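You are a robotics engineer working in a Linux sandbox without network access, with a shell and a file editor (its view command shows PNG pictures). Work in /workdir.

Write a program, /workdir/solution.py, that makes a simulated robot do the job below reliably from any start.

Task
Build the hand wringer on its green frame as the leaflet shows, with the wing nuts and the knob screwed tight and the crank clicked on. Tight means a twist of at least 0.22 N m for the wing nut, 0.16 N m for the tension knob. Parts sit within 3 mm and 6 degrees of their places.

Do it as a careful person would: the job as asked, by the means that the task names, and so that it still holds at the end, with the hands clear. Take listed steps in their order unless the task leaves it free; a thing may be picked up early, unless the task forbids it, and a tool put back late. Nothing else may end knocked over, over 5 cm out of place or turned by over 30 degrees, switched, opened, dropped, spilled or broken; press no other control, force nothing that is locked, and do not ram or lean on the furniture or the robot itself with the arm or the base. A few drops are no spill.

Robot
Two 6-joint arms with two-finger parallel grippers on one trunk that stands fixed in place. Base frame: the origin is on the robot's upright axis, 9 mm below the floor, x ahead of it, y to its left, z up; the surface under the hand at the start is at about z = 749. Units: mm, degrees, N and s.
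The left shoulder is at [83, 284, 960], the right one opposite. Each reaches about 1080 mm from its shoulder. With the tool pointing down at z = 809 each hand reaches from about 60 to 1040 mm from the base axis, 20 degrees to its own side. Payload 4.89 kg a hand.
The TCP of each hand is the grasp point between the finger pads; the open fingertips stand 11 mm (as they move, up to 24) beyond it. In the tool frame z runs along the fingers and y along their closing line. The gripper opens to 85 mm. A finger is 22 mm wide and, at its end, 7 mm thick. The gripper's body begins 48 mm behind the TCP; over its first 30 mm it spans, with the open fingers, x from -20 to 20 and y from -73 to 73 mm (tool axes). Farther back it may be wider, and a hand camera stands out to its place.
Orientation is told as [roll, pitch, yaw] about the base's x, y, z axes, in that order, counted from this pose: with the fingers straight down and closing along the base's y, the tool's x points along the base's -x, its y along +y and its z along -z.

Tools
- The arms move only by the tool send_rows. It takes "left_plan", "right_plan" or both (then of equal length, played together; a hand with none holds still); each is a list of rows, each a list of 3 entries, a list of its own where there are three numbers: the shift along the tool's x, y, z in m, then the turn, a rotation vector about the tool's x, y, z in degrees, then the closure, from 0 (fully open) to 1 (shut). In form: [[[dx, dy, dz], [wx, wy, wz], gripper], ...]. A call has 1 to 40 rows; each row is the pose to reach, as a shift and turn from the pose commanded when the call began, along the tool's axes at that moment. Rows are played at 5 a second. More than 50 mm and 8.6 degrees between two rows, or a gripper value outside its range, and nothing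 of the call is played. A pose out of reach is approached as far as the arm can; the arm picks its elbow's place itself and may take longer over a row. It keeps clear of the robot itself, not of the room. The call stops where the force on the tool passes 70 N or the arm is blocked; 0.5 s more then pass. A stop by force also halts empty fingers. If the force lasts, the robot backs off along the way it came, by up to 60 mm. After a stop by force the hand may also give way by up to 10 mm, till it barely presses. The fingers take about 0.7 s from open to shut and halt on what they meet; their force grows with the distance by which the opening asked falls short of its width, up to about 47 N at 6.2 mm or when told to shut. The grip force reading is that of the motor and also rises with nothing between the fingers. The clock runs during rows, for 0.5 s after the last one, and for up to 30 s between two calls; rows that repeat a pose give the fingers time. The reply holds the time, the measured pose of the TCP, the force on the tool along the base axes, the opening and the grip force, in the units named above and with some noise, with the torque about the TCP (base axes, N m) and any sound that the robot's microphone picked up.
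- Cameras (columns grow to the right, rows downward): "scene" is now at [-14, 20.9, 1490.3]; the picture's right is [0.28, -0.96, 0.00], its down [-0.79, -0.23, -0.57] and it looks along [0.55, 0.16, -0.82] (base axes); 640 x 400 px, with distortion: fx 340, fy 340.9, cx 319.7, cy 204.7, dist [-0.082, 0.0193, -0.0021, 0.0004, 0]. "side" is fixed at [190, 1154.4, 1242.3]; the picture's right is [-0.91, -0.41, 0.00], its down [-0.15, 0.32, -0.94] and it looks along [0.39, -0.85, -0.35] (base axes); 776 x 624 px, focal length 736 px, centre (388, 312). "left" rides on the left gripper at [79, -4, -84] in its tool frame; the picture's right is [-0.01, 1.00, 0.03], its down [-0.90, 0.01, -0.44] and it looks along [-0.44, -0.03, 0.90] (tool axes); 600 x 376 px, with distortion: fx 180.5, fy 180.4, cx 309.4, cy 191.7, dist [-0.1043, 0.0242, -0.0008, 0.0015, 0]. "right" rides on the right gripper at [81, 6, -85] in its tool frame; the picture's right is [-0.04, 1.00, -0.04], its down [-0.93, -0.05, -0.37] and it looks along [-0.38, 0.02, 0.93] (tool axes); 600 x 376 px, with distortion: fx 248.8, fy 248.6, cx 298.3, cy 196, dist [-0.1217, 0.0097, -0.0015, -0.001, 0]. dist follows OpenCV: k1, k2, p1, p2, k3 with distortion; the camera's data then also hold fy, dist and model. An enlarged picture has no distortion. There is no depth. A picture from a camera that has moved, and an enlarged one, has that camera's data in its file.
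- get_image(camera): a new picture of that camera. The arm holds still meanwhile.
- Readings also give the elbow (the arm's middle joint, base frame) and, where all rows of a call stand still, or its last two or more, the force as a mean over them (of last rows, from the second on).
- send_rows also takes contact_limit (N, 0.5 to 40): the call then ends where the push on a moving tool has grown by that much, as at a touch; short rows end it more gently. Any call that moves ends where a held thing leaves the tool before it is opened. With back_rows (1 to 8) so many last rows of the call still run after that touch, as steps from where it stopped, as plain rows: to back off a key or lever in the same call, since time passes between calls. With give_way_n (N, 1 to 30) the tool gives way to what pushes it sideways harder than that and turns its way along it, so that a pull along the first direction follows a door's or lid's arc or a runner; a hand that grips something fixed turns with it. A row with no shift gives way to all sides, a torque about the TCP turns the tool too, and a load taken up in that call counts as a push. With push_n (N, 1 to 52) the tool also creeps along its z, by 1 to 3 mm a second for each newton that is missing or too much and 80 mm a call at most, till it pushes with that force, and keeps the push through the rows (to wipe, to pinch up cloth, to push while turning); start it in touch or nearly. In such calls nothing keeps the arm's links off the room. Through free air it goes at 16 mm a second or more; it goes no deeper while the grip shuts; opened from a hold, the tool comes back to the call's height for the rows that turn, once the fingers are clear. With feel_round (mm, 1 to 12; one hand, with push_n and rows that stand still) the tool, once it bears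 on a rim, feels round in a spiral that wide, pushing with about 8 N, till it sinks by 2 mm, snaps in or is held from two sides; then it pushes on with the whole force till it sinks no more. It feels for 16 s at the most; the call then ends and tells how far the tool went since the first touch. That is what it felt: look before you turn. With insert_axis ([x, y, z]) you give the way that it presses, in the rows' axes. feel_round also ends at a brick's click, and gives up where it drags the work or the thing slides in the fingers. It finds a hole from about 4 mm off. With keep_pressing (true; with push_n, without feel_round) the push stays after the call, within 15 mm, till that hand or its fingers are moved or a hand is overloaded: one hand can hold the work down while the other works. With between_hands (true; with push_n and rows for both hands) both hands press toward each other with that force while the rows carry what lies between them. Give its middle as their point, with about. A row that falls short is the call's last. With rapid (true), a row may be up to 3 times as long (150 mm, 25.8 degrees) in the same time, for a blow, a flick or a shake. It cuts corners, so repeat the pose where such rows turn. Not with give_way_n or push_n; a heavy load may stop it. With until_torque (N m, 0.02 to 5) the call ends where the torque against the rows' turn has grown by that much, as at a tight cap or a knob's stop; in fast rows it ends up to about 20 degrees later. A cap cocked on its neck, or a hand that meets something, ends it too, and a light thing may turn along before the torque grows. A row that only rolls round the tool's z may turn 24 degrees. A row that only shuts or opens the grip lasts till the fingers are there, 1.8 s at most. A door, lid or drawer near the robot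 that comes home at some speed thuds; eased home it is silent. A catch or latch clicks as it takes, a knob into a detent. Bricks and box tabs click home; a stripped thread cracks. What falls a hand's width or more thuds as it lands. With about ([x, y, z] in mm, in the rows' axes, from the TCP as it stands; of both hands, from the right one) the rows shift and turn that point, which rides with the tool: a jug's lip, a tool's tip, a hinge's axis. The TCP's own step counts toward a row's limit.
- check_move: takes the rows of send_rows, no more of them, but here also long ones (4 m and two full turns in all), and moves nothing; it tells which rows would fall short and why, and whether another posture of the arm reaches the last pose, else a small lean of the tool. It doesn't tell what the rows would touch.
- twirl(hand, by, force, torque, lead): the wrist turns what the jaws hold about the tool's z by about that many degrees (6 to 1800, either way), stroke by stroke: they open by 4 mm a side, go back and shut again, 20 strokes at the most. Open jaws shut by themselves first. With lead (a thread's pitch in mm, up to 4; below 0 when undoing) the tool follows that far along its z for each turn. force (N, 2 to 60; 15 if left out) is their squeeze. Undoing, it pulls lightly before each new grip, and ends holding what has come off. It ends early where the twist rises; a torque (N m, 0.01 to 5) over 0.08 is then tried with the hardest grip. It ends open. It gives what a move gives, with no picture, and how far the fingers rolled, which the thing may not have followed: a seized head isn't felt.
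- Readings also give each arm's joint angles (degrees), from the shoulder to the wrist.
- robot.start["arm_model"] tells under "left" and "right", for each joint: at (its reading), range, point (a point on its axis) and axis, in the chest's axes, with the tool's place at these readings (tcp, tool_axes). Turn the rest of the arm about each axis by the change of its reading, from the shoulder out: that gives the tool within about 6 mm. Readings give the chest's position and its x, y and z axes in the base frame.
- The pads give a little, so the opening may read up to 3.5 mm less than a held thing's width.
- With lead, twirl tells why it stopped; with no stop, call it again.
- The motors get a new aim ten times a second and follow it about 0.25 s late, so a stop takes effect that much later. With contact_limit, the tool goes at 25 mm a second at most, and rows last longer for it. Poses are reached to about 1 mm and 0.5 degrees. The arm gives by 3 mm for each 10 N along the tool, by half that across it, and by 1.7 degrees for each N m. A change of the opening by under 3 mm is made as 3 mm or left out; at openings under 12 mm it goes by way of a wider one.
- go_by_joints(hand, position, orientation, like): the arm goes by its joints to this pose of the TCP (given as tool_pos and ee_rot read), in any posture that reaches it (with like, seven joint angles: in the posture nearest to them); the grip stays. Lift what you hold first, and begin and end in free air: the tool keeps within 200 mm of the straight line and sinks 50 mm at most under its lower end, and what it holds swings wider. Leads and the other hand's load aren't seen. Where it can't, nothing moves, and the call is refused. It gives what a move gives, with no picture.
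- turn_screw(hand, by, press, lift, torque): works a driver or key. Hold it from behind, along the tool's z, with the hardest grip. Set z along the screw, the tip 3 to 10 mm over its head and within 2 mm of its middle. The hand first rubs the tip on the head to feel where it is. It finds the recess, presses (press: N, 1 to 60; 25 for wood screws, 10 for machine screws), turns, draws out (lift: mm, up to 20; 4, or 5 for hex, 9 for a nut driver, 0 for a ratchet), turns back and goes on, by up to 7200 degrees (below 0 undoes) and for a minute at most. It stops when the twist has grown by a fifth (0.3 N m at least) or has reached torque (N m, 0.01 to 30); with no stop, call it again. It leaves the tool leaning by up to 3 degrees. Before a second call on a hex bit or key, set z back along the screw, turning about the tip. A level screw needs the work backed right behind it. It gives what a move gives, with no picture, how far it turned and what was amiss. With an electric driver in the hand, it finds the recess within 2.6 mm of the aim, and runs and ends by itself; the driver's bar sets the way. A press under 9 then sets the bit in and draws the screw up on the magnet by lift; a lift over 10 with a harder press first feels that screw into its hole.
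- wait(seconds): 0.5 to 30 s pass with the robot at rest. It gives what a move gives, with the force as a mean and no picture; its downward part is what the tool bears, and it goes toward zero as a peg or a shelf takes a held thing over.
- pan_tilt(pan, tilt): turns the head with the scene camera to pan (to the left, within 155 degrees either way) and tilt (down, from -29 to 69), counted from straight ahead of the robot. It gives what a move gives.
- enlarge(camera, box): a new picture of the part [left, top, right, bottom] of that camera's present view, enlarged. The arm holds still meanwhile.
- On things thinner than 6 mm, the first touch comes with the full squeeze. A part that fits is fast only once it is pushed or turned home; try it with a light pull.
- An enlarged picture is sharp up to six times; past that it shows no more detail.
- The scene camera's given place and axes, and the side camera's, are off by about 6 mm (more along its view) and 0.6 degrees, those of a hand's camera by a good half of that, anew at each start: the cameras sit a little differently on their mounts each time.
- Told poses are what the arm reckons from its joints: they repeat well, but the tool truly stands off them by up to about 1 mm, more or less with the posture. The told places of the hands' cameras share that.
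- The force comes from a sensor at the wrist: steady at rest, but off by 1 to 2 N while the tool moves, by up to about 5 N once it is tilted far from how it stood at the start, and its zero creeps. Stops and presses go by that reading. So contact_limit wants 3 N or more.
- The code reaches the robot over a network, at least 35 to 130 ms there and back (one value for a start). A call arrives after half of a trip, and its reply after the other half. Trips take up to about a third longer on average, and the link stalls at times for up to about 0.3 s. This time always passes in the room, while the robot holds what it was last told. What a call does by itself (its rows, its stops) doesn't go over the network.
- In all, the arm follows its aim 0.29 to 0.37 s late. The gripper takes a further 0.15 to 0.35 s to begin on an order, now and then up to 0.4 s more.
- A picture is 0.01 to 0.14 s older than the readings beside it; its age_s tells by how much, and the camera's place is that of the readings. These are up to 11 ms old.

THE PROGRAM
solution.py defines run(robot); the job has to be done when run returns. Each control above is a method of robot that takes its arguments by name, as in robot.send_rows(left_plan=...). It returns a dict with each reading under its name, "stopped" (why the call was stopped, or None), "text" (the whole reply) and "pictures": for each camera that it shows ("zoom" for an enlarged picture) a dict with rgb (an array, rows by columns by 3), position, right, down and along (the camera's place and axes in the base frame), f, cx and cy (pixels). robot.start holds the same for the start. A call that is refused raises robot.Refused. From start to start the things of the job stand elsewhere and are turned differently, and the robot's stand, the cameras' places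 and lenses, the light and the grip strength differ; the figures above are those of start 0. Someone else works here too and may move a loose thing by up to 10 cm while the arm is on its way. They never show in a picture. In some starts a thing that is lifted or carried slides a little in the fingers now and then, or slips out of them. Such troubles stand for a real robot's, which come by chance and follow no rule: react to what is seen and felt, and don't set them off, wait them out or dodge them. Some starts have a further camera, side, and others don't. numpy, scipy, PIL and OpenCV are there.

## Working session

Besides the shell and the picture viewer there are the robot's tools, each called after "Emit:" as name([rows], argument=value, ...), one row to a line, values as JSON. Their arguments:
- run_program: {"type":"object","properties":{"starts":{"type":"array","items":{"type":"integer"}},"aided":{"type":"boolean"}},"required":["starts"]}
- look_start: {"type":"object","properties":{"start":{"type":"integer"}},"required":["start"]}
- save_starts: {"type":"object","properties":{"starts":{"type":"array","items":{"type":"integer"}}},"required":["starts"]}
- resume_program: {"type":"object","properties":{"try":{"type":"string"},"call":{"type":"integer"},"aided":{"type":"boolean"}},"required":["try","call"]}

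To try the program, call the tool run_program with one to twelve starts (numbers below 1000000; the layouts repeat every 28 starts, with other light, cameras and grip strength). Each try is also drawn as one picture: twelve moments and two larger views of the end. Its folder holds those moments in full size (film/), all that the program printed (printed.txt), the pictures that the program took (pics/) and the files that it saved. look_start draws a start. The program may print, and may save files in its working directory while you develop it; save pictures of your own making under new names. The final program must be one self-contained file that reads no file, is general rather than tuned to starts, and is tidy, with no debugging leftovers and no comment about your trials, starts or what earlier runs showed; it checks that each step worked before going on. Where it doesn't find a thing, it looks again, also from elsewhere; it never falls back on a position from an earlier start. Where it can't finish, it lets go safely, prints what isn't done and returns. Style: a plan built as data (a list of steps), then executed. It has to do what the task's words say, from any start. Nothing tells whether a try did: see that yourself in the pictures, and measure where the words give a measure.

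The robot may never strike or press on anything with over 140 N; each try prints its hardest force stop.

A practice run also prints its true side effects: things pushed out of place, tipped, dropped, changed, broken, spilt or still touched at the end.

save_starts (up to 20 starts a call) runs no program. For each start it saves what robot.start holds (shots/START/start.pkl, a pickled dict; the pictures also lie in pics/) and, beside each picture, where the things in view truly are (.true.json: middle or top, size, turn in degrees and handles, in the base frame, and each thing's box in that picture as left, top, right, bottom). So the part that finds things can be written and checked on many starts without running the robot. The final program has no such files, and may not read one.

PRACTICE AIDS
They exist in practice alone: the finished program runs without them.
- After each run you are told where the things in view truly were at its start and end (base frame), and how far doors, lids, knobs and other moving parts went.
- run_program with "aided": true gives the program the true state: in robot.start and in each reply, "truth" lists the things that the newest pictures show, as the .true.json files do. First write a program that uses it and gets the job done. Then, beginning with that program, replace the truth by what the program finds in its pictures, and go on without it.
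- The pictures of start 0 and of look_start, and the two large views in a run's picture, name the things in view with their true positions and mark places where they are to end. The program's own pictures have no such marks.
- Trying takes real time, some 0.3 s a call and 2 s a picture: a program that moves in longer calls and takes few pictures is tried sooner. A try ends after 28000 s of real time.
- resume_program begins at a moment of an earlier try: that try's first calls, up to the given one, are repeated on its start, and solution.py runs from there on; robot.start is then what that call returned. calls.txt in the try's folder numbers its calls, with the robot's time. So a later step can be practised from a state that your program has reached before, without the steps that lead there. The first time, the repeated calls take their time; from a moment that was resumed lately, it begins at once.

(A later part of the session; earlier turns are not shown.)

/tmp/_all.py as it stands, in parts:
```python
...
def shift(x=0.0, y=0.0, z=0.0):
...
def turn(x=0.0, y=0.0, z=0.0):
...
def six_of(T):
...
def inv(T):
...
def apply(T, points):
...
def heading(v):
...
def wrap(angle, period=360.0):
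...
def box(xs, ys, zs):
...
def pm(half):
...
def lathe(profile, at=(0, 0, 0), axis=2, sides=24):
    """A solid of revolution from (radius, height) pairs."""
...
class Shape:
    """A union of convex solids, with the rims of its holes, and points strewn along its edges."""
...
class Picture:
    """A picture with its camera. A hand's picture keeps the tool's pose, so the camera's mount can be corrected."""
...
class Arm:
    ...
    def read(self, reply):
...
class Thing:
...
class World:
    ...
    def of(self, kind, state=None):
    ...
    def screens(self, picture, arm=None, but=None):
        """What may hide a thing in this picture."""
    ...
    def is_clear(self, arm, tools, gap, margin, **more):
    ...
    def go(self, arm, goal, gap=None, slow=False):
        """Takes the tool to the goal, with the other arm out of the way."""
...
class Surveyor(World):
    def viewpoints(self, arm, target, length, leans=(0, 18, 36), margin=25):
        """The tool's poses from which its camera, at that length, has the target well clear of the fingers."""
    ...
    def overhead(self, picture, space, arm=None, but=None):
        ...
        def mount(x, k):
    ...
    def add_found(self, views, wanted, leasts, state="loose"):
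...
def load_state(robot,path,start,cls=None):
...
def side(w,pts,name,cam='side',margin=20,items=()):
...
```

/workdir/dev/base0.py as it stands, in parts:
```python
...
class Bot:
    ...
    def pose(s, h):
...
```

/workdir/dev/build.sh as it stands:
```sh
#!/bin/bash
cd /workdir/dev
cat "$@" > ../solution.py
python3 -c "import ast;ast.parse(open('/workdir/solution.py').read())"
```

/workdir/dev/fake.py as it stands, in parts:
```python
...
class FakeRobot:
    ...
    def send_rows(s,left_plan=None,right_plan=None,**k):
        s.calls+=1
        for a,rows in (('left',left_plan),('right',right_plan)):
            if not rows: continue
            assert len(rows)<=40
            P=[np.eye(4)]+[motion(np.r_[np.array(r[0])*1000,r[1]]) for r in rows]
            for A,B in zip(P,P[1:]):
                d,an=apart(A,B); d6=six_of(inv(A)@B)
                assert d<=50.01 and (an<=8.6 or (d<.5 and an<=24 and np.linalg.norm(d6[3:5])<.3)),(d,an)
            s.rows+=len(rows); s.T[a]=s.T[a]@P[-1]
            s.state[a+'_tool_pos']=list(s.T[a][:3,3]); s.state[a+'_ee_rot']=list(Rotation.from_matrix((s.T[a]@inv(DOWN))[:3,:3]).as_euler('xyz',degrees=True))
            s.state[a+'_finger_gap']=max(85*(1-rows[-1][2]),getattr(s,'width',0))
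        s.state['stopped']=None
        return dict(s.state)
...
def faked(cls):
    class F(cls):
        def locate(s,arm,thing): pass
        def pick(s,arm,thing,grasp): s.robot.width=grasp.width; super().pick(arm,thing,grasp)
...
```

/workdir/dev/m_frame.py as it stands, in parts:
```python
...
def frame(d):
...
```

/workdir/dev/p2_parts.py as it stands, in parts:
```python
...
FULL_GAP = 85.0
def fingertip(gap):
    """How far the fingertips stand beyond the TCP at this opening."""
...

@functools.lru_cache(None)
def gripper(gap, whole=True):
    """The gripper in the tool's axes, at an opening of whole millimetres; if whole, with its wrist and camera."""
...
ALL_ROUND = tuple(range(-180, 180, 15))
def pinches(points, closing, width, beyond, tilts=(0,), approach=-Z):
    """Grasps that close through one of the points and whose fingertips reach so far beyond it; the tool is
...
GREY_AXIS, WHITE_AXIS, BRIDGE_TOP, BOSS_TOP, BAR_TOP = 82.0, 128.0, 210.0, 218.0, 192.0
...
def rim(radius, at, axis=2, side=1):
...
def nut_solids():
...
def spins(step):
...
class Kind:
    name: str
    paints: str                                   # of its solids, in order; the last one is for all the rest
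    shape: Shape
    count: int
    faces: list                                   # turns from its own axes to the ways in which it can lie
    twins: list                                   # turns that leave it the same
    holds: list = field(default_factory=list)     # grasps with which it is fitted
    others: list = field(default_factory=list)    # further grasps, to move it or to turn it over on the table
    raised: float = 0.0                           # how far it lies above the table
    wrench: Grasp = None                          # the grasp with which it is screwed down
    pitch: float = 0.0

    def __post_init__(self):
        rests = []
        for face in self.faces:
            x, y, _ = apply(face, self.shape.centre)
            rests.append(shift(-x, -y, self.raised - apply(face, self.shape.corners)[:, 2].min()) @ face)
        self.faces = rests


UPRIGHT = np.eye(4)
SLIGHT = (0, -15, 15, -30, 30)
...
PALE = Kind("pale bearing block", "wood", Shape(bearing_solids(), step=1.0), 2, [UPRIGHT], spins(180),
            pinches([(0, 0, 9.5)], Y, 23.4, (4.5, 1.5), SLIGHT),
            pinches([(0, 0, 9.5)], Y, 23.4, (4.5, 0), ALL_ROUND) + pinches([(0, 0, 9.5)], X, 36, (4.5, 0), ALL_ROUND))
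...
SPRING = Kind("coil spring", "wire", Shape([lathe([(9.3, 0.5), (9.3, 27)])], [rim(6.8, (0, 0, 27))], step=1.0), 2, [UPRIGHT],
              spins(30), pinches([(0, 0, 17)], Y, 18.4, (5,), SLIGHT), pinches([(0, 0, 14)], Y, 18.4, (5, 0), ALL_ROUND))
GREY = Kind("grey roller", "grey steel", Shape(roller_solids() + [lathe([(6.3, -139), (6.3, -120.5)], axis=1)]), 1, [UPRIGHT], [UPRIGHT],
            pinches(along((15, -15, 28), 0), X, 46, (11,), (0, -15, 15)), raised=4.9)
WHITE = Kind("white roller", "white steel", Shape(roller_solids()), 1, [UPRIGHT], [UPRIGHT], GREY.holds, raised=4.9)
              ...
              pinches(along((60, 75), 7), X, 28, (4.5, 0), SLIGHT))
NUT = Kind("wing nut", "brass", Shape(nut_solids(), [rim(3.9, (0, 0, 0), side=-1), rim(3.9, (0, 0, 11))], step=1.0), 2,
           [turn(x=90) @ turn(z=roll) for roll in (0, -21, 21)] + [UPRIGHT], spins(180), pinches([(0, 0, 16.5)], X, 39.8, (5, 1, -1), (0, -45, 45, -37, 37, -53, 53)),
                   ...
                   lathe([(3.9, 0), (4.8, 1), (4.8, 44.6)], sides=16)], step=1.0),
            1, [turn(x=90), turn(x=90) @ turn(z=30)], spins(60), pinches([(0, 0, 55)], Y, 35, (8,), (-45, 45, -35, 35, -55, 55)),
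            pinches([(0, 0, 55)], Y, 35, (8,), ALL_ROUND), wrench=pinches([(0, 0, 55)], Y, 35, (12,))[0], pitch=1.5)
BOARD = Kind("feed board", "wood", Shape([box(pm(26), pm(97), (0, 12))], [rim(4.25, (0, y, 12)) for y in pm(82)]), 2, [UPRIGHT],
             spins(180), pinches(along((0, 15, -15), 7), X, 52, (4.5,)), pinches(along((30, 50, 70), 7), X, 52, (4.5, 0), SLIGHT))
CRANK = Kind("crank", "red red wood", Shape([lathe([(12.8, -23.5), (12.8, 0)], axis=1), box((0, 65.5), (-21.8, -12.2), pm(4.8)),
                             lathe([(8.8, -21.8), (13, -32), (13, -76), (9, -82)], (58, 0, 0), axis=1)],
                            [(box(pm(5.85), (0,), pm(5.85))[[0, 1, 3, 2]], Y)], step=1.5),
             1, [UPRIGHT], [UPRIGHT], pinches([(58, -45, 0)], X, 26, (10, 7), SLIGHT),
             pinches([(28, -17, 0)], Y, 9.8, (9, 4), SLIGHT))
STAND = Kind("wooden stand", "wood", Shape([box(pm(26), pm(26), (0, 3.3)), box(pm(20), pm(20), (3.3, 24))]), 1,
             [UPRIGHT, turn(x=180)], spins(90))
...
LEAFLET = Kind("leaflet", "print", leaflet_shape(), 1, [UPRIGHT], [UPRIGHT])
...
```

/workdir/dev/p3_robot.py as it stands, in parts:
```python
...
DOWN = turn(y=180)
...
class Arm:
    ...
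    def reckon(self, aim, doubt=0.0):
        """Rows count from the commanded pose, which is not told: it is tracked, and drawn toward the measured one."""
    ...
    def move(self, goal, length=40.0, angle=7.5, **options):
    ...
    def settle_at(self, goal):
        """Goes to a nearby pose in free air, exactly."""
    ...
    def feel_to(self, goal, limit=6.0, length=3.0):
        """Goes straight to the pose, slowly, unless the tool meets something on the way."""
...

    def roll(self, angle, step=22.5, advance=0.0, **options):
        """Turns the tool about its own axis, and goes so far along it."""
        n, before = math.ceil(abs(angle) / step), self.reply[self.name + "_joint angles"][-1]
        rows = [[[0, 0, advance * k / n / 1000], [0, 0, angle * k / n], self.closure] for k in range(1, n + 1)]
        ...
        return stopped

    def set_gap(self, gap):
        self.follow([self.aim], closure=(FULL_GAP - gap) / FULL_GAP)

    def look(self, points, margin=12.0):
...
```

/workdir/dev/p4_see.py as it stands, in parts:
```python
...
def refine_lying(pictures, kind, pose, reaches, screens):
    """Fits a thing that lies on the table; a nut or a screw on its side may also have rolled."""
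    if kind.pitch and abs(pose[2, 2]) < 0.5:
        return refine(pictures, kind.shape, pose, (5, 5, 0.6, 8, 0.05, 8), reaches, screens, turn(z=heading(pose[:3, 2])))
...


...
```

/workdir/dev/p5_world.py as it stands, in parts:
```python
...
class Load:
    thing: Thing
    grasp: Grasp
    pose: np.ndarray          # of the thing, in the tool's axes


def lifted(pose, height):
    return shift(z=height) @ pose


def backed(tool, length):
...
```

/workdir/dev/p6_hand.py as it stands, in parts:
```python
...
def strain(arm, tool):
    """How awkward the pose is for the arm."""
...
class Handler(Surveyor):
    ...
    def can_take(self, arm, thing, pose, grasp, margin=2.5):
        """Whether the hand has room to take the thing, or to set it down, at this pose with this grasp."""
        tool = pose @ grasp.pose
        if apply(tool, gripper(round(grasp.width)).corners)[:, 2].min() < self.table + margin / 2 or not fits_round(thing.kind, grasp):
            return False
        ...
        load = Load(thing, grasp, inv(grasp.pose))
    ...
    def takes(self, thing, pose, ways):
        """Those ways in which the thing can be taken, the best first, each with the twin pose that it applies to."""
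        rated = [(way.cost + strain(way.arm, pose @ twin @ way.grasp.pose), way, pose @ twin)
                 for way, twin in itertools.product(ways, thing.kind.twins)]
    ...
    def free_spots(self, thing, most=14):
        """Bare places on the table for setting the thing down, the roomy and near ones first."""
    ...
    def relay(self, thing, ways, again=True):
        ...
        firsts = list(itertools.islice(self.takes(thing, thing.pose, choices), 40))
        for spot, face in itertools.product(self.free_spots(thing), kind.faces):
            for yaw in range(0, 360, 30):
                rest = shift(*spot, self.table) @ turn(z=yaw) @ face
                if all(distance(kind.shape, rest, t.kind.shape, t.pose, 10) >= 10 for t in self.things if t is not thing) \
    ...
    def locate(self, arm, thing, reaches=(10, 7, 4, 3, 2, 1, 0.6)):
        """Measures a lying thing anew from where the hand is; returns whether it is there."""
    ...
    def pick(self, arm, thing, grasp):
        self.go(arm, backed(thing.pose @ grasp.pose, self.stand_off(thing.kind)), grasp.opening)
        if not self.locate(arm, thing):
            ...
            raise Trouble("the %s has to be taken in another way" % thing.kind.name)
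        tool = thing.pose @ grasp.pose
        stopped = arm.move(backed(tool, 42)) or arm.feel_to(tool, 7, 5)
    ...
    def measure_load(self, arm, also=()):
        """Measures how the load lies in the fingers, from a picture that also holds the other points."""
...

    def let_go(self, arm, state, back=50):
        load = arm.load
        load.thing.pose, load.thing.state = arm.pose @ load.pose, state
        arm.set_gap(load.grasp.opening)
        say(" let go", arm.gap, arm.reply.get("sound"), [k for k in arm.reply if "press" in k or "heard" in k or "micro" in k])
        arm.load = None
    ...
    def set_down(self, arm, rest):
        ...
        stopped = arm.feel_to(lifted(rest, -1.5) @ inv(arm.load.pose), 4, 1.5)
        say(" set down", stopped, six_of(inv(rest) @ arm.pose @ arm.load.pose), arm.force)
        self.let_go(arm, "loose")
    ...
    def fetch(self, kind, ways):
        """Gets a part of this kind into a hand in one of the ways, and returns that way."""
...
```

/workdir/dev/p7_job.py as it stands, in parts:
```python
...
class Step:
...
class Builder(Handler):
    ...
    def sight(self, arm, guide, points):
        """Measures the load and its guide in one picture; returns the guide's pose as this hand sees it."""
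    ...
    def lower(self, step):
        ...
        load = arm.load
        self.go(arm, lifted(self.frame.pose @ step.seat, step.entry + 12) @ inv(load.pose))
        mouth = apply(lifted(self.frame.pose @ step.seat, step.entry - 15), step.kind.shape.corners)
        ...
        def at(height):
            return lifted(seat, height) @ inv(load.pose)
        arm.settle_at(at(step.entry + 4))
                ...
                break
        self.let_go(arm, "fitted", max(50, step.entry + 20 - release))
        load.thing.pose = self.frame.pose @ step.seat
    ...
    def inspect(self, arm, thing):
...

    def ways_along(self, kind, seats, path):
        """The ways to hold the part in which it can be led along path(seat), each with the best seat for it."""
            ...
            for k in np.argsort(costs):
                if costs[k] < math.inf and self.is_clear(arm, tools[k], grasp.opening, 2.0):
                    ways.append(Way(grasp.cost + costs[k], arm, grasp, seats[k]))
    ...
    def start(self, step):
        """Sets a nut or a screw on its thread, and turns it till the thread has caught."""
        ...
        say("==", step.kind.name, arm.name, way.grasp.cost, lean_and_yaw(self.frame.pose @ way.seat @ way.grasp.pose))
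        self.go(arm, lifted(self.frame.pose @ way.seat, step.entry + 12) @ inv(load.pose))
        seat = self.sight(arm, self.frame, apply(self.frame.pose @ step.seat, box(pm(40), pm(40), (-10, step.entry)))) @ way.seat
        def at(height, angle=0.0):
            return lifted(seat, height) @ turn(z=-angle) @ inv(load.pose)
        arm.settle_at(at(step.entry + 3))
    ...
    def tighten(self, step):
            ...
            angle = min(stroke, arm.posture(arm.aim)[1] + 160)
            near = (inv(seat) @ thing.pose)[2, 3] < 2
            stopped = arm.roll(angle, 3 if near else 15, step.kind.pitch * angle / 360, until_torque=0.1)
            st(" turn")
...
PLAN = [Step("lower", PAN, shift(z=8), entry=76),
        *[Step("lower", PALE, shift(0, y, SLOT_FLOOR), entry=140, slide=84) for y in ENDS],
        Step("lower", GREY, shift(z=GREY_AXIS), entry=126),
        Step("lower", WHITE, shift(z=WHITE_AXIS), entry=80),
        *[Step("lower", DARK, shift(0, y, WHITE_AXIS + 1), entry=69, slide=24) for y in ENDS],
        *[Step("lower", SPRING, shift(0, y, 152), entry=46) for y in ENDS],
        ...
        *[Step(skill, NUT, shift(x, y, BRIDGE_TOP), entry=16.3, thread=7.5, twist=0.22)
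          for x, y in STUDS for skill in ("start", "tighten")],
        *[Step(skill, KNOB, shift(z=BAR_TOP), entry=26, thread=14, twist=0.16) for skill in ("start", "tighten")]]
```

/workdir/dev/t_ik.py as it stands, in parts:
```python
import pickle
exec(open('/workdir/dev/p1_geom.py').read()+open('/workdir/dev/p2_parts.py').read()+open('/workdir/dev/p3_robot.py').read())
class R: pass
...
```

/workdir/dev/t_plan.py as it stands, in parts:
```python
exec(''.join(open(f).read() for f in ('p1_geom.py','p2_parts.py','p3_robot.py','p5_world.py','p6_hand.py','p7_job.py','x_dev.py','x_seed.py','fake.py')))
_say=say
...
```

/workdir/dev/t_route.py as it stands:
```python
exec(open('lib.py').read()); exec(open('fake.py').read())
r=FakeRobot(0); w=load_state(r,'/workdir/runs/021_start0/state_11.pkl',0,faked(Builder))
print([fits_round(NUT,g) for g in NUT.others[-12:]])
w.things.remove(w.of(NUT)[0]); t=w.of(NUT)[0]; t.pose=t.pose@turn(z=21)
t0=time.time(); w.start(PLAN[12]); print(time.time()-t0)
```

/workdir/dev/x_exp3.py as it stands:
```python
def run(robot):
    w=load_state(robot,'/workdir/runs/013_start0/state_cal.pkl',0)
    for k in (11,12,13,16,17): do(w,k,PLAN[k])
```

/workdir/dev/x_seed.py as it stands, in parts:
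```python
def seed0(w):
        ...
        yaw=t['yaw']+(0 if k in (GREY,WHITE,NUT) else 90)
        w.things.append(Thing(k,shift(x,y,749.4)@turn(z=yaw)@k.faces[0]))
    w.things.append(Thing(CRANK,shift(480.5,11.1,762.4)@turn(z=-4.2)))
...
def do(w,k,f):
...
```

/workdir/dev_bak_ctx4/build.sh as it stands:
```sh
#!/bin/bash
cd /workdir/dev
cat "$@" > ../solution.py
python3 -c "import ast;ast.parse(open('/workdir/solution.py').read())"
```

```bash
cd /workdir/dev; python3 - <<'E'
s=open('p2_parts.py').read()
old=s[s.index('NUT = Kind('):s.index('BOARD = Kind(')]
new='''HALFWAY = (-45, 45, -37, 37, -53, 53)
NUT = Kind("wing nut", "brass", Shape(nut_solids(), [rim(3.9, (0, 0, 0), side=-1), rim(3.9, (0, 0, 11))], step=1.0), 2,
           [UPRIGHT] + [turn(x=90) @ turn(z=roll) for roll in (0, -21, 21)], spins(180),
           pinches([(0, 0, 10.5)], X, 39.8, (1.3, -0.2, -1.9, -3.5), (0,) + HALFWAY),
           round=True, wrench=pinches([(0, 0, 16.5)], X, 39.8, (8,))[0], pitch=1.25)
KNOB = Kind("tension knob", "black steel",
            Shape([np.vstack([lathe([(20, 49), (20, 60.5)], sides=6), lathe([(10.6, 44.6)], sides=6)]),
                   lathe([(3.9, 0), (4.8, 1), (4.8, 44.6)], sides=16)], step=1.0),
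            1, [turn(x=90), turn(x=90) @ turn(z=30)], spins(60), pinches([(0, 0, 55)], Y, 38, (8,), HALFWAY),
            pinches([(0, 0, 55)], Y, 38, (8,), ALL_ROUND), round=True, wrench=pinches([(0, 0, 55)], Y, 38, (12,))[0], pitch=1.5)
'''
s=s.replace(old,new)
s=s.replace('''    wrench: Grasp = None ''','''    round: bool = False                           # whether its turn about its own z is of no account
    wrench: Grasp = None ''')
s=s.replace("the ways in which it can lie\n","the ways in which it can lie; it is set down on the first\n")
s=s.replace("Y, 18.4, (5, 0), ALL_ROUND))","Y, 18.4, (5, 0), ALL_ROUND), round=True)")
open('p2_parts.py','w').write(s)
s=open('p4_see.py').read()
s=s.replace("if kind.pitch and abs(pose[2, 2]) < 0.5:","if kind.round and abs(pose[2, 2]) < 0.5:").replace("a nut or a screw on its side","a round one on its side")
open('p4_see.py','w').write(s)
s=open('p5_world.py').read()
s=s.replace('''# of the thing, in the tool's axes
''','''# of the thing, in the tool's axes

    def tool_at(self, pose):
        """The tool's pose that brings the thing to this pose."""
        spin = heading((self.grasp.pose @ self.pose)[:3, 0]) if self.thing.kind.round else 0
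        return pose @ turn(z=spin) @ inv(self.pose)
''')
open('p5_world.py','w').write(s)
import re
s=open('p6_hand.py').read()
s=s.replace('''@functools.lru_cache(None)
def fits_round''','''def tool_for(kind, pose, grasp):
    """The tool's pose for a grasp of a lying thing. The fingers close level, however a round thing has rolled."""
    if kind.round and abs(pose[2, 2]) < 0.5:
        return pose @ turn(z=wrap(heading(pose[2]) + 90 - heading(grasp.pose[:3, 1]), 180)) @ grasp.pose
    return pose @ grasp.pose


@functools.lru_cache(None)
def fits_round''')
s=s.replace("        tool = pose @ grasp.pose\n","        tool = tool_for(thing.kind, pose, grasp)\n")
s=s.replace("strain(way.arm, pose @ twin @ way.grasp.pose)","strain(way.arm, tool_for(thing.kind, pose @ twin, way.grasp))")
s=s.replace("backed(thing.pose @ grasp.pose,","backed(tool_for(thing.kind, thing.pose, grasp),").replace("tool = thing.pose @ grasp.pose","tool = tool_for(thing.kind, thing.pose, grasp)")
s=s.replace('''for spot, face in itertools.product(self.free_spots(thing), kind.faces):
            for yaw in range(0, 360, 30):
                rest = shift(*spot, self.table) @ turn(z=yaw) @ face''','''for spot in self.free_spots(thing):
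            for yaw, twin in itertools.product(range(0, 360, 30), kind.twins[:1]):
                rest = shift(*spot, self.table) @ turn(z=yaw) @ kind.faces[0]''')
s=s.replace("for yaw, twin in itertools.product(range(0, 360, 30), kind.twins[:1]):","for yaw in range(0, 360, 30):")
s=re.sub(r"(lifted\(rest, [-\d.]+\)) @ inv\(arm.load.pose\)",r"arm.load.tool_at(\1)",s)
open('p6_hand.py','w').write(s)
s=open('p7_job.py').read()
s=s.replace("lifted(self.frame.pose @ step.seat, step.entry + 12) @ inv(load.pose)","load.tool_at(lifted(self.frame.pose @ step.seat, step.entry + 12))")
s=s.replace("lifted(self.frame.pose @ way.seat, step.entry + 12) @ inv(load.pose)","load.tool_at(lifted(self.frame.pose @ way.seat, step.entry + 12))")
s=s.replace("return lifted(seat, height) @ inv(load.pose)","return load.tool_at(lifted(seat, height))")
s=s.replace("return lifted(seat, height) @ turn(z=-angle) @ inv(load.pose)","return load.tool_at(lifted(seat, height) @ turn(z=-angle))")
open('p7_job.py','w').write(s)
s=open('p2_parts.py').read()
s=s.replace("1, [turn(x=90), turn(x=90) @ turn(z=30)], spins(60)","1, [turn(x=90) @ turn(z=90), turn(x=90)], spins(60)")
open('p2_parts.py','w').write(s)
s=open('fake.py').read()
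s=s.replace("def locate(s,arm,thing): pass","def locate(s,arm,thing,*a): return True").replace("        s.state['stopped']=None","        s.state['stopped']='touch' if k.get('contact_limit') and getattr(s,'touch',0) else None")
open('fake.py','w').write(s)
E
python3 t_route.py;  ./build.sh $(cat PARTS) x_dev.py x_seed.py x_exp3.py
```

```text
[]Traceback (most recent call last):
  File "/workdir/dev/t_route.py", line 5, in <module>
    t0=time.time(); w.start(PLAN[12]); print(time.time()-t0)
                    ~~~~~~~^^^^^^^^^^
  File "/tmp/_all.py", line 1529, in start
    way = self.fetch(step.kind, self.ways_along(step.kind, [step.seat @ spin for spin in spins(20)], path))
  File "/tmp/_all.py", line 1423, in fetch
    self.pick(way.arm, thing, way.grasp)
    ~~~~~~~~~^^^^^^^^^^^^^^^^^^^^^^^^^^^
  File "<string>", line 27, in pick
  File "/tmp/_all.py", line 1364, in pick
    self.go(arm, backed(tool_for(thing.kind, thing.pose, grasp), self.stand_off(thing.kind)), grasp.opening)
    ~~~~~~~^^^^^^^^^^^^^^^^^^^^^^^^^^^^^^^^^^^^^^^^^^^^^^^^^^^^^^^^^^^^^^^^^^^^^^^^^^^^^^^^^^^^^^^^^^^^^^^^^
  File "/tmp/_all.py", line 1065, in go
    self.go(other, None)
    ~~~~~~~^^^^^^^^^^^^^
  File "/tmp/_all.py", line 1077, in go
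    raise Trouble("the %s arm fell short" % arm.name)
Trouble: the left arm fell short
```

Emit:
resume_program(try="013_start0", call=18)

```text
start 0: the program crashed; ended at 273 s after 113 calls; force stops 0; side effects: wj wr nut1 is still touched; picture: runs/027_start0/film.png
truly, at the start (base frame, mm): drip pan middle [509.0, 210.0, 760.0], turned -100.0 degrees; pale bearing block middle [497.0, 344.0, 761.0], turned -136.0 degrees; dark bearing block middle [507.0, 478.0, 766.0], turned 172.0 degrees; coil spring middle [351.0, 46.0, 763.0], turned -152.0 degrees; feed board middle [596.0, -159.0, 755.0], turned -10.0 degrees; pale bearing block middle [546.0, 84.0, 761.0], turned 33.0 degrees; dark bearing block middle [657.0, -34.0, 766.0], turned 129.0 degrees; coil spring middle [432.0, 54.0, 763.0], turned -59.0 degrees; feed board middle [526.0, -272.0, 755.0], turned 21.0 degrees; grey roller middle [727.0, 588.0, 780.0], turned 103.0 degrees; white roller middle [699.0, 664.0, 780.0], turned 103.0 degrees; pressure bar middle [812.0, 331.0, 755.0], turned 156.0 degrees; top bridge middle [398.0, 227.0, 759.0], turned -95.0 degrees; gear guard middle [552.0, 415.0, 803.0], turned -83.0 degrees; wing nut middle [448.0, -109.0, 758.0], turned -13.0 degrees; wing nut middle [327.0, -303.0, 758.0], turned 42.0 degrees
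truly, at the end (base frame, mm): drip pan middle [509.0, 210.0, 760.0], turned -100.0 degrees; pale bearing block middle [497.0, 344.0, 761.0], turned -136.0 degrees; dark bearing block middle [507.0, 478.0, 766.0], turned 172.0 degrees; coil spring middle [351.0, 46.0, 763.0], turned -152.0 degrees; feed board middle [596.0, -159.0, 755.0], turned -10.0 degrees; pale bearing block middle [546.0, 84.0, 761.0], turned 33.0 degrees; dark bearing block middle [657.0, -34.0, 766.0], turned 129.0 degrees; coil spring middle [432.0, 54.0, 763.0], turned -59.0 degrees; feed board middle [526.0, -272.0, 755.0], turned 21.0 degrees; grey roller middle [727.0, 588.0, 780.0], turned 103.0 degrees; white roller middle [699.0, 664.0, 780.0], turned 103.0 degrees; pressure bar middle [812.0, 331.0, 755.0], turned 156.0 degrees; top bridge middle [621.0, 219.0, 957.0], turned -96.0 degrees; gear guard middle [552.0, 415.0, 803.0], turned -83.0 degrees; wing nut middle [448.0, -109.0, 758.0], turned -13.0 degrees; wing nut middle [607.0, 326.0, 971.0], turned -115.0 degrees
   -0.16    0.12 -109.95]
 turn [ 0.65  0.07  6.26  0.21 -0.11 70.16] F [2.5 0.2 0.6] T [ 0.09 -0.1   0.03] gap 39.9 -30.5 198.1  
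 seen 0.98 [-0.07 -0.24  5.8   0.13  0.13 70.33]
 turn [ 0.4   0.07  5.96  0.3  -0.05 70.06] F [3.  0.3 0.2] T [ 0.05 -0.17  0.05] gap 39.9 -30.5 207.8  
 seen 0.97 [  -0.2    -0.33    5.1    -0.15    0.16 -109.42]
 turn [ 0.76  0.03  5.46  0.38  0.01 70.06] F [ 2.9  0.4 -0.1] T [ 0.05 -0.16  0.05] gap 39.9 -30.5 216.3  
 seen 0.98 [-0.04 -0.43  4.62  0.17  0.13 70.7 ]
 turn [ 0.22 -0.08  4.96  0.09  0.06 70.26] F [2.8 0.9 1.9] T [ 0.05 -0.17  0.04] gap 39.9 -30.4 226.0  
 seen 0.99 [  -0.29   -0.38    3.8    -0.14    0.2  -109.36]
 turn [ 0.72 -0.1   4.06  0.3  -0.05 70.06] F [3.8 0.8 0.6] T [ 0.07 -0.07  0.05] gap 39.9 -30.5 235.3  
 seen 0.99 [-0.31 -0.33  3.17  0.2   0.13 70.52]
 turn [ 0.46 -0.02  3.36  0.17  0.12 70.16] F [2.9 0.3 0.4] T [ 0.12 -0.2   0.05] gap 39.9 -30.5 246.0  
 seen 0.98 [  -0.22   -0.39    2.67   -0.15    0.24 -109.17]
 turn [ 0.63  0.04  3.36  0.36 -0.14 70.06] F [3.2 0.5 2.1] T [ 0.09 -0.15  0.05] gap 39.9 -30.5 256.8  
 seen 0.99 [-0.24 -0.16  2.19  0.23  0.16 70.87]
 turn [ 0.77 -0.07  2.16  0.38  0.01 70.36] F [2.9 0.  0.4] T [ 0.13 -0.2   0.04] gap 39.9 -30.3 267.1  
 seen 0.98 [  -0.27   -0.2     1.59   -0.22    0.24 -108.93]
Traceback (most recent call last):
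  File "solution.py", line 1684, in run
    for k in (11,12,13,16,17): do(w,k,PLAN[k])
                               ~~^^^^^^^^^^^^^
  File "solution.py", line 1669, in do
    r=getattr(w,f.skill)(f) if isinstance(f,Step) else f(); break
      ~~~~~~~~~~~~~~~~~~^^^
  File "solution.py", line 1573, in tighten
    stopped = arm.roll(angle, 3 if near else 15, step.kind.pitch * angle / 360, until_torque=0.1)
  File "solution.py", line 681, in roll
    stopped = self.read(self.robot.send_rows(**{self.name + "_plan": rows}, **options))["stopped"]
                        ~~~~~~~~~~~~~~~~~~~~^^^^^^^^^^^^^^^^^^^^^^^^^^^^^^^^^^^^^^^^^^
  File "solution.py", line 1628, in call
    return f(**a)
Refused: the rows must be a list of 1 to 40 entries
```

```bash
cd /workdir/dev
python3 - <<'E'
s=open('p3_robot.py').read()
old=s[s.index("    def roll("):s.index("    def set_gap(")]
new='''    def roll(self, angle, step=22.5, pitch=0.0, **options):
        """Turns the tool about its own axis, along a thread of that pitch; returns why it stopped early, or None."""
        count = math.ceil(abs(angle) / step)
        for turns in np.array_split(np.full(count, angle / count), math.ceil(count / 40)):
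            before = self.reply[self.name + "_joint angles"][-1]
            rows = [[[0, 0, pitch * a / 360e3], [0, 0, a], self.closure] for a in turns.cumsum().tolist()]
            stopped = self.read(self.robot.send_rows(**{self.name + "_plan": rows}, **options))["stopped"]
            done = before - self.reply[self.name + "_joint angles"][-1] if stopped else turns.sum()
            self.reckon(self.aim @ shift(z=pitch * done / 360) @ turn(z=done), 2 if stopped else 0)
            if stopped:
                return stopped
        return None

'''
s=s.replace(old,new); open('p3_robot.py','w').write(s)

s=open('p2_parts.py').read()
s=s.replace("pinches([(0, 0, 9.5)], Y, 23.4, (4.5, 1.5), SLIGHT),","pinches([(0, 0, 9.5)], Y, 23.4, (4.5, 1.5, -0.5), SLIGHT + (-45, 45, -53, 53)),")
s=s.replace('STAND = Kind(','''SQUARE = Shape([box(pm(5.5), (-18.5, 0), pm(5.5)), lathe([(9.9, 0), (9.9, 3.5)], axis=1)], step=0.7)      # the grey roller's end
STAND = Kind(''')
open('p2_parts.py','w').write(s)

s=open('p6_hand.py').read()
s=s.replace("def let_go(self, arm, state, back=50):","def let_go(self, arm, state, back=50, ease=13):").replace("arm.set_gap(load.grasp.opening)\n        say(\" let go\", arm.gap, arm.reply.get(\"sound\"), [k for k in arm.reply if \"press\" in k or \"heard\" in k or \"micro\" in k])","arm.set_gap(load.grasp.width + ease)\n        say(\" let go\", arm.gap, arm.force, arm.reply.get(\"heard\"))")
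s=s.replace('say(" set down", stopped,','say(" set down", stopped and stopped[:20],')
open('p6_hand.py','w').write(s)

s=open('p7_job.py').read()
s=s.replace("step.kind.pitch * angle / 360, until_torque","step.kind.pitch, until_torque")
s=s.replace("def ways_along(self, kind, seats, path):","def ways_along(self, kind, seats, path, ease=13):").replace("self.is_clear(arm, tools[k], grasp.opening, 2.0)","self.is_clear(arm, tools[k], grasp.width + ease, 2.0)")
s=s.replace('''            near = (inv(seat) @ thing.pose)[2, 3] < 2
''','''            near = (inv(seat) @ thing.pose)[2, 3] < 1.2
''').replace("3 if near else 15","(3 if step.kind is NUT else 8) if near else 22.5")
s=s.replace('''        self.let_go(arm, "fitted", max(50''','''        if step.kind is WHITE:
            for angle in (8, -8):
                height = (inv(seat) @ arm.pose @ load.pose)[2, 3]
                if height > 2:
                    arm.move(at(height + 2))
                    arm.settle_at(load.tool_at(lifted(seat, height + 2) @ turn(y=angle)))
                    stopped = arm.feel_to(load.tool_at(lifted(seat, -1.5) @ turn(y=angle)), 10, 1.5)
                    say(" mesh", angle, stopped and stopped[:20], six_of(inv(seat) @ arm.pose @ load.pose), arm.force, arm.torque)
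        self.let_go(arm, "fitted", max(50''')
s=s.replace('''

ENDS =''','''
    def lay(self, step):
        """Hooks a board onto its pegs aslant, as the rollers leave no room for the hand, and lets it sink flat."""
        def aslant(seat, height):
            return lifted(seat, step.entry + height) @ turn(y=slant)
        for slant in range(14, 30, 2):
            ways = self.ways_along(BOARD, [step.seat], lambda seat: [aslant(seat, -3), aslant(seat, 8), aslant(seat, 8) @ shift(z=40)], 6)
            if ways:
                break
        way = self.fetch(BOARD, ways)
        arm, load = way.arm, way.arm.load
        say("==", step.kind.name, arm.name, way.grasp.cost, slant)
        self.go(arm, backed(load.tool_at(aslant(self.frame.pose @ step.seat, 8)), 40))
        arm.settle_at(load.tool_at(aslant(self.frame.pose @ step.seat, 8)))
        seat = self.sight(arm, self.frame, self.frame.corners) @ step.seat
        arm.settle_at(load.tool_at(aslant(seat, 4)))
        stopped = arm.feel_to(load.tool_at(aslant(seat, -5)), 4, 1)
        say(" touch", stopped and stopped[:20], six_of(inv(lifted(seat, step.entry)) @ arm.pose @ load.pose), arm.force, arm.torque)
        self.let_go(arm, "fitted", 70, 6)
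        load.thing.pose = self.frame.pose @ step.seat
        self.inspect(arm, load.thing)

    def square_pose(self, picture, pose, screens, angles=(0,)):
        fits = [refine([picture], SQUARE, pose @ turn(y=angle), (0.7, 1, 0.7, 0.1, 6, 0.1), (2, 1.2, 0.7, 0.4), screens, pose) for angle in angles]
        best = max(fits, key=lambda fit: fit[1])
        say(" square", [round(f[1], 2) for f in fits], six_of(inv(pose) @ best[0]))
        dbg("square", picture, [(SQUARE, best[0])])
        return best

    def slide_on(self, step):
        """Slides the crank onto the square, whichever way that is turned."""
        square, grey = self.frame.pose @ step.seat, self.of(GREY)[0]
        views = [(arm, tool) for arm in self.arms for tool in self.viewpoints(arm, square[:3, 3], 200, (20, 35, 50))]
        arm, tool = min(views, key=lambda v: apply(inv(square) @ v[1], v[0].mount[:3, 3])[1] + 10 * strain(*v))
        self.go(arm, tool, FULL_GAP)
        picture = arm.look(apply(square, SQUARE.corners))
        square, _ = self.square_pose(picture, square, self.screens(picture, arm, grey), range(-45, 45, 10))
        seats = [inv(self.frame.pose) @ square @ turn(y=angle) for angle in range(0, 360, 90)]
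        way = self.fetch(CRANK, self.ways_along(CRANK, seats, lambda seat: [seat @ shift(y=-y) for y in (0, 20, 40)]))
        arm, load, seat = way.arm, way.arm.load, self.frame.pose @ way.seat
        say("==", step.kind.name, arm.name, way.grasp.cost, six_of(way.seat))
        self.go(arm, load.tool_at(seat @ shift(y=-40)))
        picture = self.measure_load(arm, [apply(seat, SQUARE.corners)])
        seat, _ = self.square_pose(picture, seat, self.screens(picture, arm, grey) + [(CRANK.shape, picture.tool @ load.pose)])
        def st(n): say(n,six_of(inv(seat)@arm.pose@load.pose),'F',arm.force,'T',arm.torque,'gap',arm.gap,(arm.reply['stopped'] or '')[:20],arm.reply.get('heard',''))
        arm.settle_at(load.tool_at(seat @ shift(y=-22))); st("before")
        arm.feel_to(load.tool_at(seat), 7, 1.5); st("on")
        dbg("on", arm.look(apply(seat, CRANK.shape.corners)))
        self.let_go(arm, "fitted")
        self.inspect(arm, load.thing)

    def press_on(self, step):
        """Pushes on the crank's hub, with the fingers shut, till it clicks."""
        crank, seat = self.of(CRANK)[0], self.frame.pose @ step.seat
        tools = [(arm, seat @ shift(y=-23.5) @ turn(y=aside) @ turn(x=lean) @ shift(y=-11) @ turn(z=spin) @ DOWN @ shift(z=-fingertip(0)))
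                 for arm in self.arms for lean in (25, 35, 45) for aside in (0, -25, 25) for spin in (90, -90)]
        push = seat[:3, 1]
        arm, tool = min(((arm, tool) for arm, tool in tools if self.is_clear(arm, [tool], 0, 3, skip=[crank])
                         and self.is_clear(arm, [shift(*push * -y) @ tool for y in (12, 30)], 0, 2)), key=lambda t: strain(*t))
        self.go(arm, shift(*push * -30) @ tool, 0)
        def st(n): say(n,(arm.pose-tool)[:3,3]@seat[:3,:3],'F',arm.force@seat[:3,:3],'T',arm.torque,'gap',arm.gap,(arm.reply['stopped'] or '')[:20],arm.reply.get('heard',''))
        st("before")
        arm.feel_to(tool, 5, 2); st("touch")
        for k in range(12):
            arm.move(shift(*push) @ arm.aim, settle=2); st("push")
            if arm.reply.get('heard') or abs(arm.force @ push) > 55: break
        arm.move(shift(*push * -30) @ tool, 10)
        self.go(arm, backed(arm.aim, 50), FULL_GAP)
        self.inspect(arm, crank)


ENDS =''')
s=s.replace('''for skill in ("start", "tighten")]]''','''for skill in ("start", "tighten")],
        *[Step("lay", BOARD, turn(z=side) @ shift(60, 0, 80), entry=11.3) for side in (180, 0)],
        *[Step(skill, CRANK, shift(0, -120.5, GREY_AXIS)) for skill in ("slide_on", "press_on")]]''')
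open('p7_job.py','w').write(s)
E
cat > x_exp3.py <<'E'
def run(robot):
    w=load_state(robot,'/workdir/runs/013_start0/state_cal.pkl',0)
    w.things.append(Thing(LEAFLET,shift(800,-170,749)@turn(z=-6),'fixed'))
    for k in range(len(PLAN)): do(w,k,PLAN[k])
E
cat > t_plan.py <<'E'
exec(open('lib.py').read()); exec(open('fake.py').read()); exec(open('x_seed.py').read())
_say=say
def say(*a):
    if a[0] in('==','relay','cpu'): _say(*a)
def dbg(*a): pass
Arm.look=lambda *a: None
World.screens=lambda *a: []
def refine(v,s,pose,*a): return pose,1
class P: tool=np.eye(4)
B=faked(Builder); B.square_pose=lambda s,p,pose,*a:(pose,1); B.measure_load=lambda *a: P
r=FakeRobot(0); w=B(r); seed0(w)
d=pickle.load(open('/workdir/shots/0/start.pkl','rb')); v=w.overhead(Picture(d['pictures']['scene']),box((350, 1150), (-400, 600), (w.table, w.table + 260)))
w.add_found([v],[LEAFLET],(.2,),'fixed'); _say(six_of(w.things[-1].pose))
for step in PLAN:
    if step.skill=='tighten': continue
    t=time.process_time(); getattr(w,step.skill)(step); say('cpu',time.process_time()-t,r.calls,r.rows)
E
python3 t_plan.py
```

```text
[ 704.17 -147.14  750.2     0.      0.     -4.  ]
== drip pan left 0.0 release at 0.0
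cpu 0.72 13 101
== pale bearing block left 1.0 release at 68
cpu 4.38 25 187
== pale bearing block right 5.0 release at 18
cpu 3.22 39 349
== grey roller left 0.5 release at 0.0
cpu 1.02 53 494
== white roller left 0.5 release at 0.0
cpu 0.8 65 588
== dark bearing block left 0.0 release at 14
cpu 0.35 78 680
== dark bearing block right 0.0 release at 10
cpu 0.36 91 786
== coil spring left 0.0 release at 0.0
cpu 0.44 104 900
== coil spring left 0.0 release at 0.0
cpu 0.25 116 973
== pressure bar left 0.0 release at 0.0
cpu 0.61 128 1040
== gear guard left 0.0 release at 0.0
cpu 0.45 141 1135
== top bridge left 0.0 release at 0.0
cpu 0.63 154 1214
== wing nut left 0.0 (array([ 0., -0.,  0.]), 23.500000000000014)
cpu 1.71 165 1301
== wing nut right 2.47 (array([22.01, 29.74, -0.  ]), -36.50000000000003)
cpu 1.39 177 1407
== tension knob right 2.47 (array([ 35.48, -10.51,   0.  ]), 73.5)
cpu 0.65 188 1510
== feed board right 0.0 22
cpu 0.6 199 1591
== feed board left 0.0 22
cpu 0.43 211 1720
== crank right 2.0 [   0.  -120.5   82.     0.     0.     0. ]
cpu 0.71 223 1836
cpu 0.29 239 1903
```

```bash
cd /workdir/dev; sed -i 's/@k.faces\[0\]/@k.faces[k is NUT]/' x_seed.py lib.py; sed -i 's/shift(800,-170,749)@turn(z=-6)/shift(704,-147,749)@turn(z=-4)/' x_exp3.py; ./build.sh $(cat PARTS) x_dev.py x_seed.py x_exp3.py
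```

```text
(no output)
```

Emit:
resume_program(try="013_start0", call=18)

```text
start 0: the program crashed; ended at 862 s after 438 calls; force stops 0; side effects: none; picture: runs/028_start0/film.png
truly, at the start (base frame, mm): drip pan middle [509.0, 210.0, 760.0], turned -100.0 degrees; pale bearing block middle [497.0, 344.0, 761.0], turned -136.0 degrees; dark bearing block middle [507.0, 478.0, 766.0], turned 172.0 degrees; coil spring middle [351.0, 46.0, 763.0], turned -152.0 degrees; feed board middle [596.0, -159.0, 755.0], turned -10.0 degrees; pale bearing block middle [546.0, 84.0, 761.0], turned 33.0 degrees; dark bearing block middle [657.0, -34.0, 766.0], turned 129.0 degrees; coil spring middle [432.0, 54.0, 763.0], turned -59.0 degrees; feed board middle [526.0, -272.0, 755.0], turned 21.0 degrees; grey roller middle [727.0, 588.0, 780.0], turned 103.0 degrees; white roller middle [699.0, 664.0, 780.0], turned 103.0 degrees; pressure bar middle [812.0, 331.0, 755.0], turned 156.0 degrees; top bridge middle [398.0, 227.0, 759.0], turned -95.0 degrees; gear guard middle [552.0, 415.0, 803.0], turned -83.0 degrees; wing nut middle [448.0, -109.0, 758.0], turned -13.0 degrees; wing nut middle [327.0, -303.0, 758.0], turned 42.0 degrees
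truly, at the end (base frame, mm): drip pan middle [621.0, 218.0, 768.0], turned -96.0 degrees; pale bearing block middle [633.0, 323.0, 819.0], turned -97.0 degrees; dark bearing block middle [633.0, 323.0, 894.0], turned 84.0 degrees; coil spring middle [609.0, 114.0, 914.0], turned -151.0 degrees; feed board middle [596.0, -159.0, 755.0], turned -10.0 degrees; pale bearing block middle [609.0, 113.0, 819.0], turned -97.0 degrees; dark bearing block middle [609.0, 114.0, 894.0], turned 83.0 degrees; coil spring middle [632.0, 322.0, 914.0], turned -43.0 degrees; feed board middle [526.0, -272.0, 755.0], turned 21.0 degrees; grey roller middle [621.0, 216.0, 831.0], turned -6.0 degrees; white roller middle [621.0, 224.0, 876.0], turned -7.0 degrees; pressure bar middle [620.0, 218.0, 934.0], turned 83.0 degrees; top bridge middle [620.0, 219.0, 957.0], turned -97.0 degrees; gear guard middle [635.0, 350.0, 853.0], turned -97.0 degrees; wing nut middle [635.0, 111.0, 970.0], turned 101.0 degrees; wing nut middle [607.0, 326.0, 970.0], turned 143.0 degrees
   0.09 -84.34] F [ 0.2 -0.1  0.6] T [-0.14  0.07  0.25] gap 39.9 -164.4 851.5  
more [  0.12   0.12  -0.74  -0.16   0.31 -86.64] F [-0.1  0.3  0.3] T [-0.14 -0.02  0.17] gap 39.5 -166.8 852.4  
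more [  0.12   0.12  -0.84  -0.16   0.31 -88.64] F [ 0.1 -0.1  0.7] T [-0.07  0.08  0.12] gap 39.5 -168.7 853.4  
more [  0.11   0.23  -0.84  -0.15   0.32 -91.04] F [ 0.6 -0.1  0.3] T [0.01 0.1  0.06] gap 39.1 -171.2 854.2  
more [  0.11   0.24  -0.84  -0.15   0.32 -93.24] F [0.2 0.1 0.4] T [-0.02  0.03 -0.02] gap 38.8 -173.4 855.2  
more [  0.11   0.24  -0.84  -0.14   0.32 -95.04] F [ 0.1 -0.2  0.7] T [ 0.25  0.04 -0.12] gap 38.4 -175.2 856.1  
more [  0.13   0.14  -0.84  -0.14   0.33 -95.44] F [1.4 3.5 1. ] T [ 0.17  0.05 -0.13] gap 38.4 -175.5 857.0  
more [  0.04   0.24  -0.84   0.02   0.48 -95.74] F [-0.3  6.3  1.4] T [ 0.1   0.03 -0.12] gap 38.0 -175.7 857.9  
 seen 0.2 [ -1.58  -0.67  -2.42  -0.05   0.47 -86.36]
STATE 15 call 456
TROUBLE no clear way for the left arm [(53.2, None), (52.8, None)]
TROUBLE no clear way for the left arm [(53.2, None), (52.8, None)]
TROUBLE no clear way for the left arm [(53.2, None), (52.8, None)]
TROUBLE no clear way for the left arm [(53.2, None), (52.8, None)]
Traceback (most recent call last):
  File "solution.py", line 1769, in run
    for k in range(len(PLAN)): do(w,k,PLAN[k])
                               ~~^^^^^^^^^^^^^
  File "solution.py", line 1753, in do
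    r=getattr(w,f.skill)(f) if isinstance(f,Step) else f(); break
      ~~~~~~~~~~~~~~~~~~^^^
  File "solution.py", line 1542, in start
    way = self.fetch(step.kind, self.ways_along(step.kind, [step.seat @ spin for spin in spins(20)], path))
  File "solution.py", line 1428, in fetch
    self.pick(way.arm, thing, way.grasp)
    ~~~~~~~~~^^^^^^^^^^^^^^^^^^^^^^^^^^^
  File "solution.py", line 1369, in pick
    self.go(arm, backed(tool_for(thing.kind, thing.pose, grasp), self.stand_off(thing.kind)), grasp.opening)
    ~~~~~~~^^^^^^^^^^^^^^^^^^^^^^^^^^^^^^^^^^^^^^^^^^^^^^^^^^^^^^^^^^^^^^^^^^^^^^^^^^^^^^^^^^^^^^^^^^^^^^^^^
  File "solution.py", line 1070, in go
    self.go(other, None)
    ~~~~~~~^^^^^^^^^^^^^
  File "solution.py", line 1074, in go
    raise Trouble("no clear way for the %s arm" % arm.name)
<run_path>.Trouble: no clear way for the left arm
```

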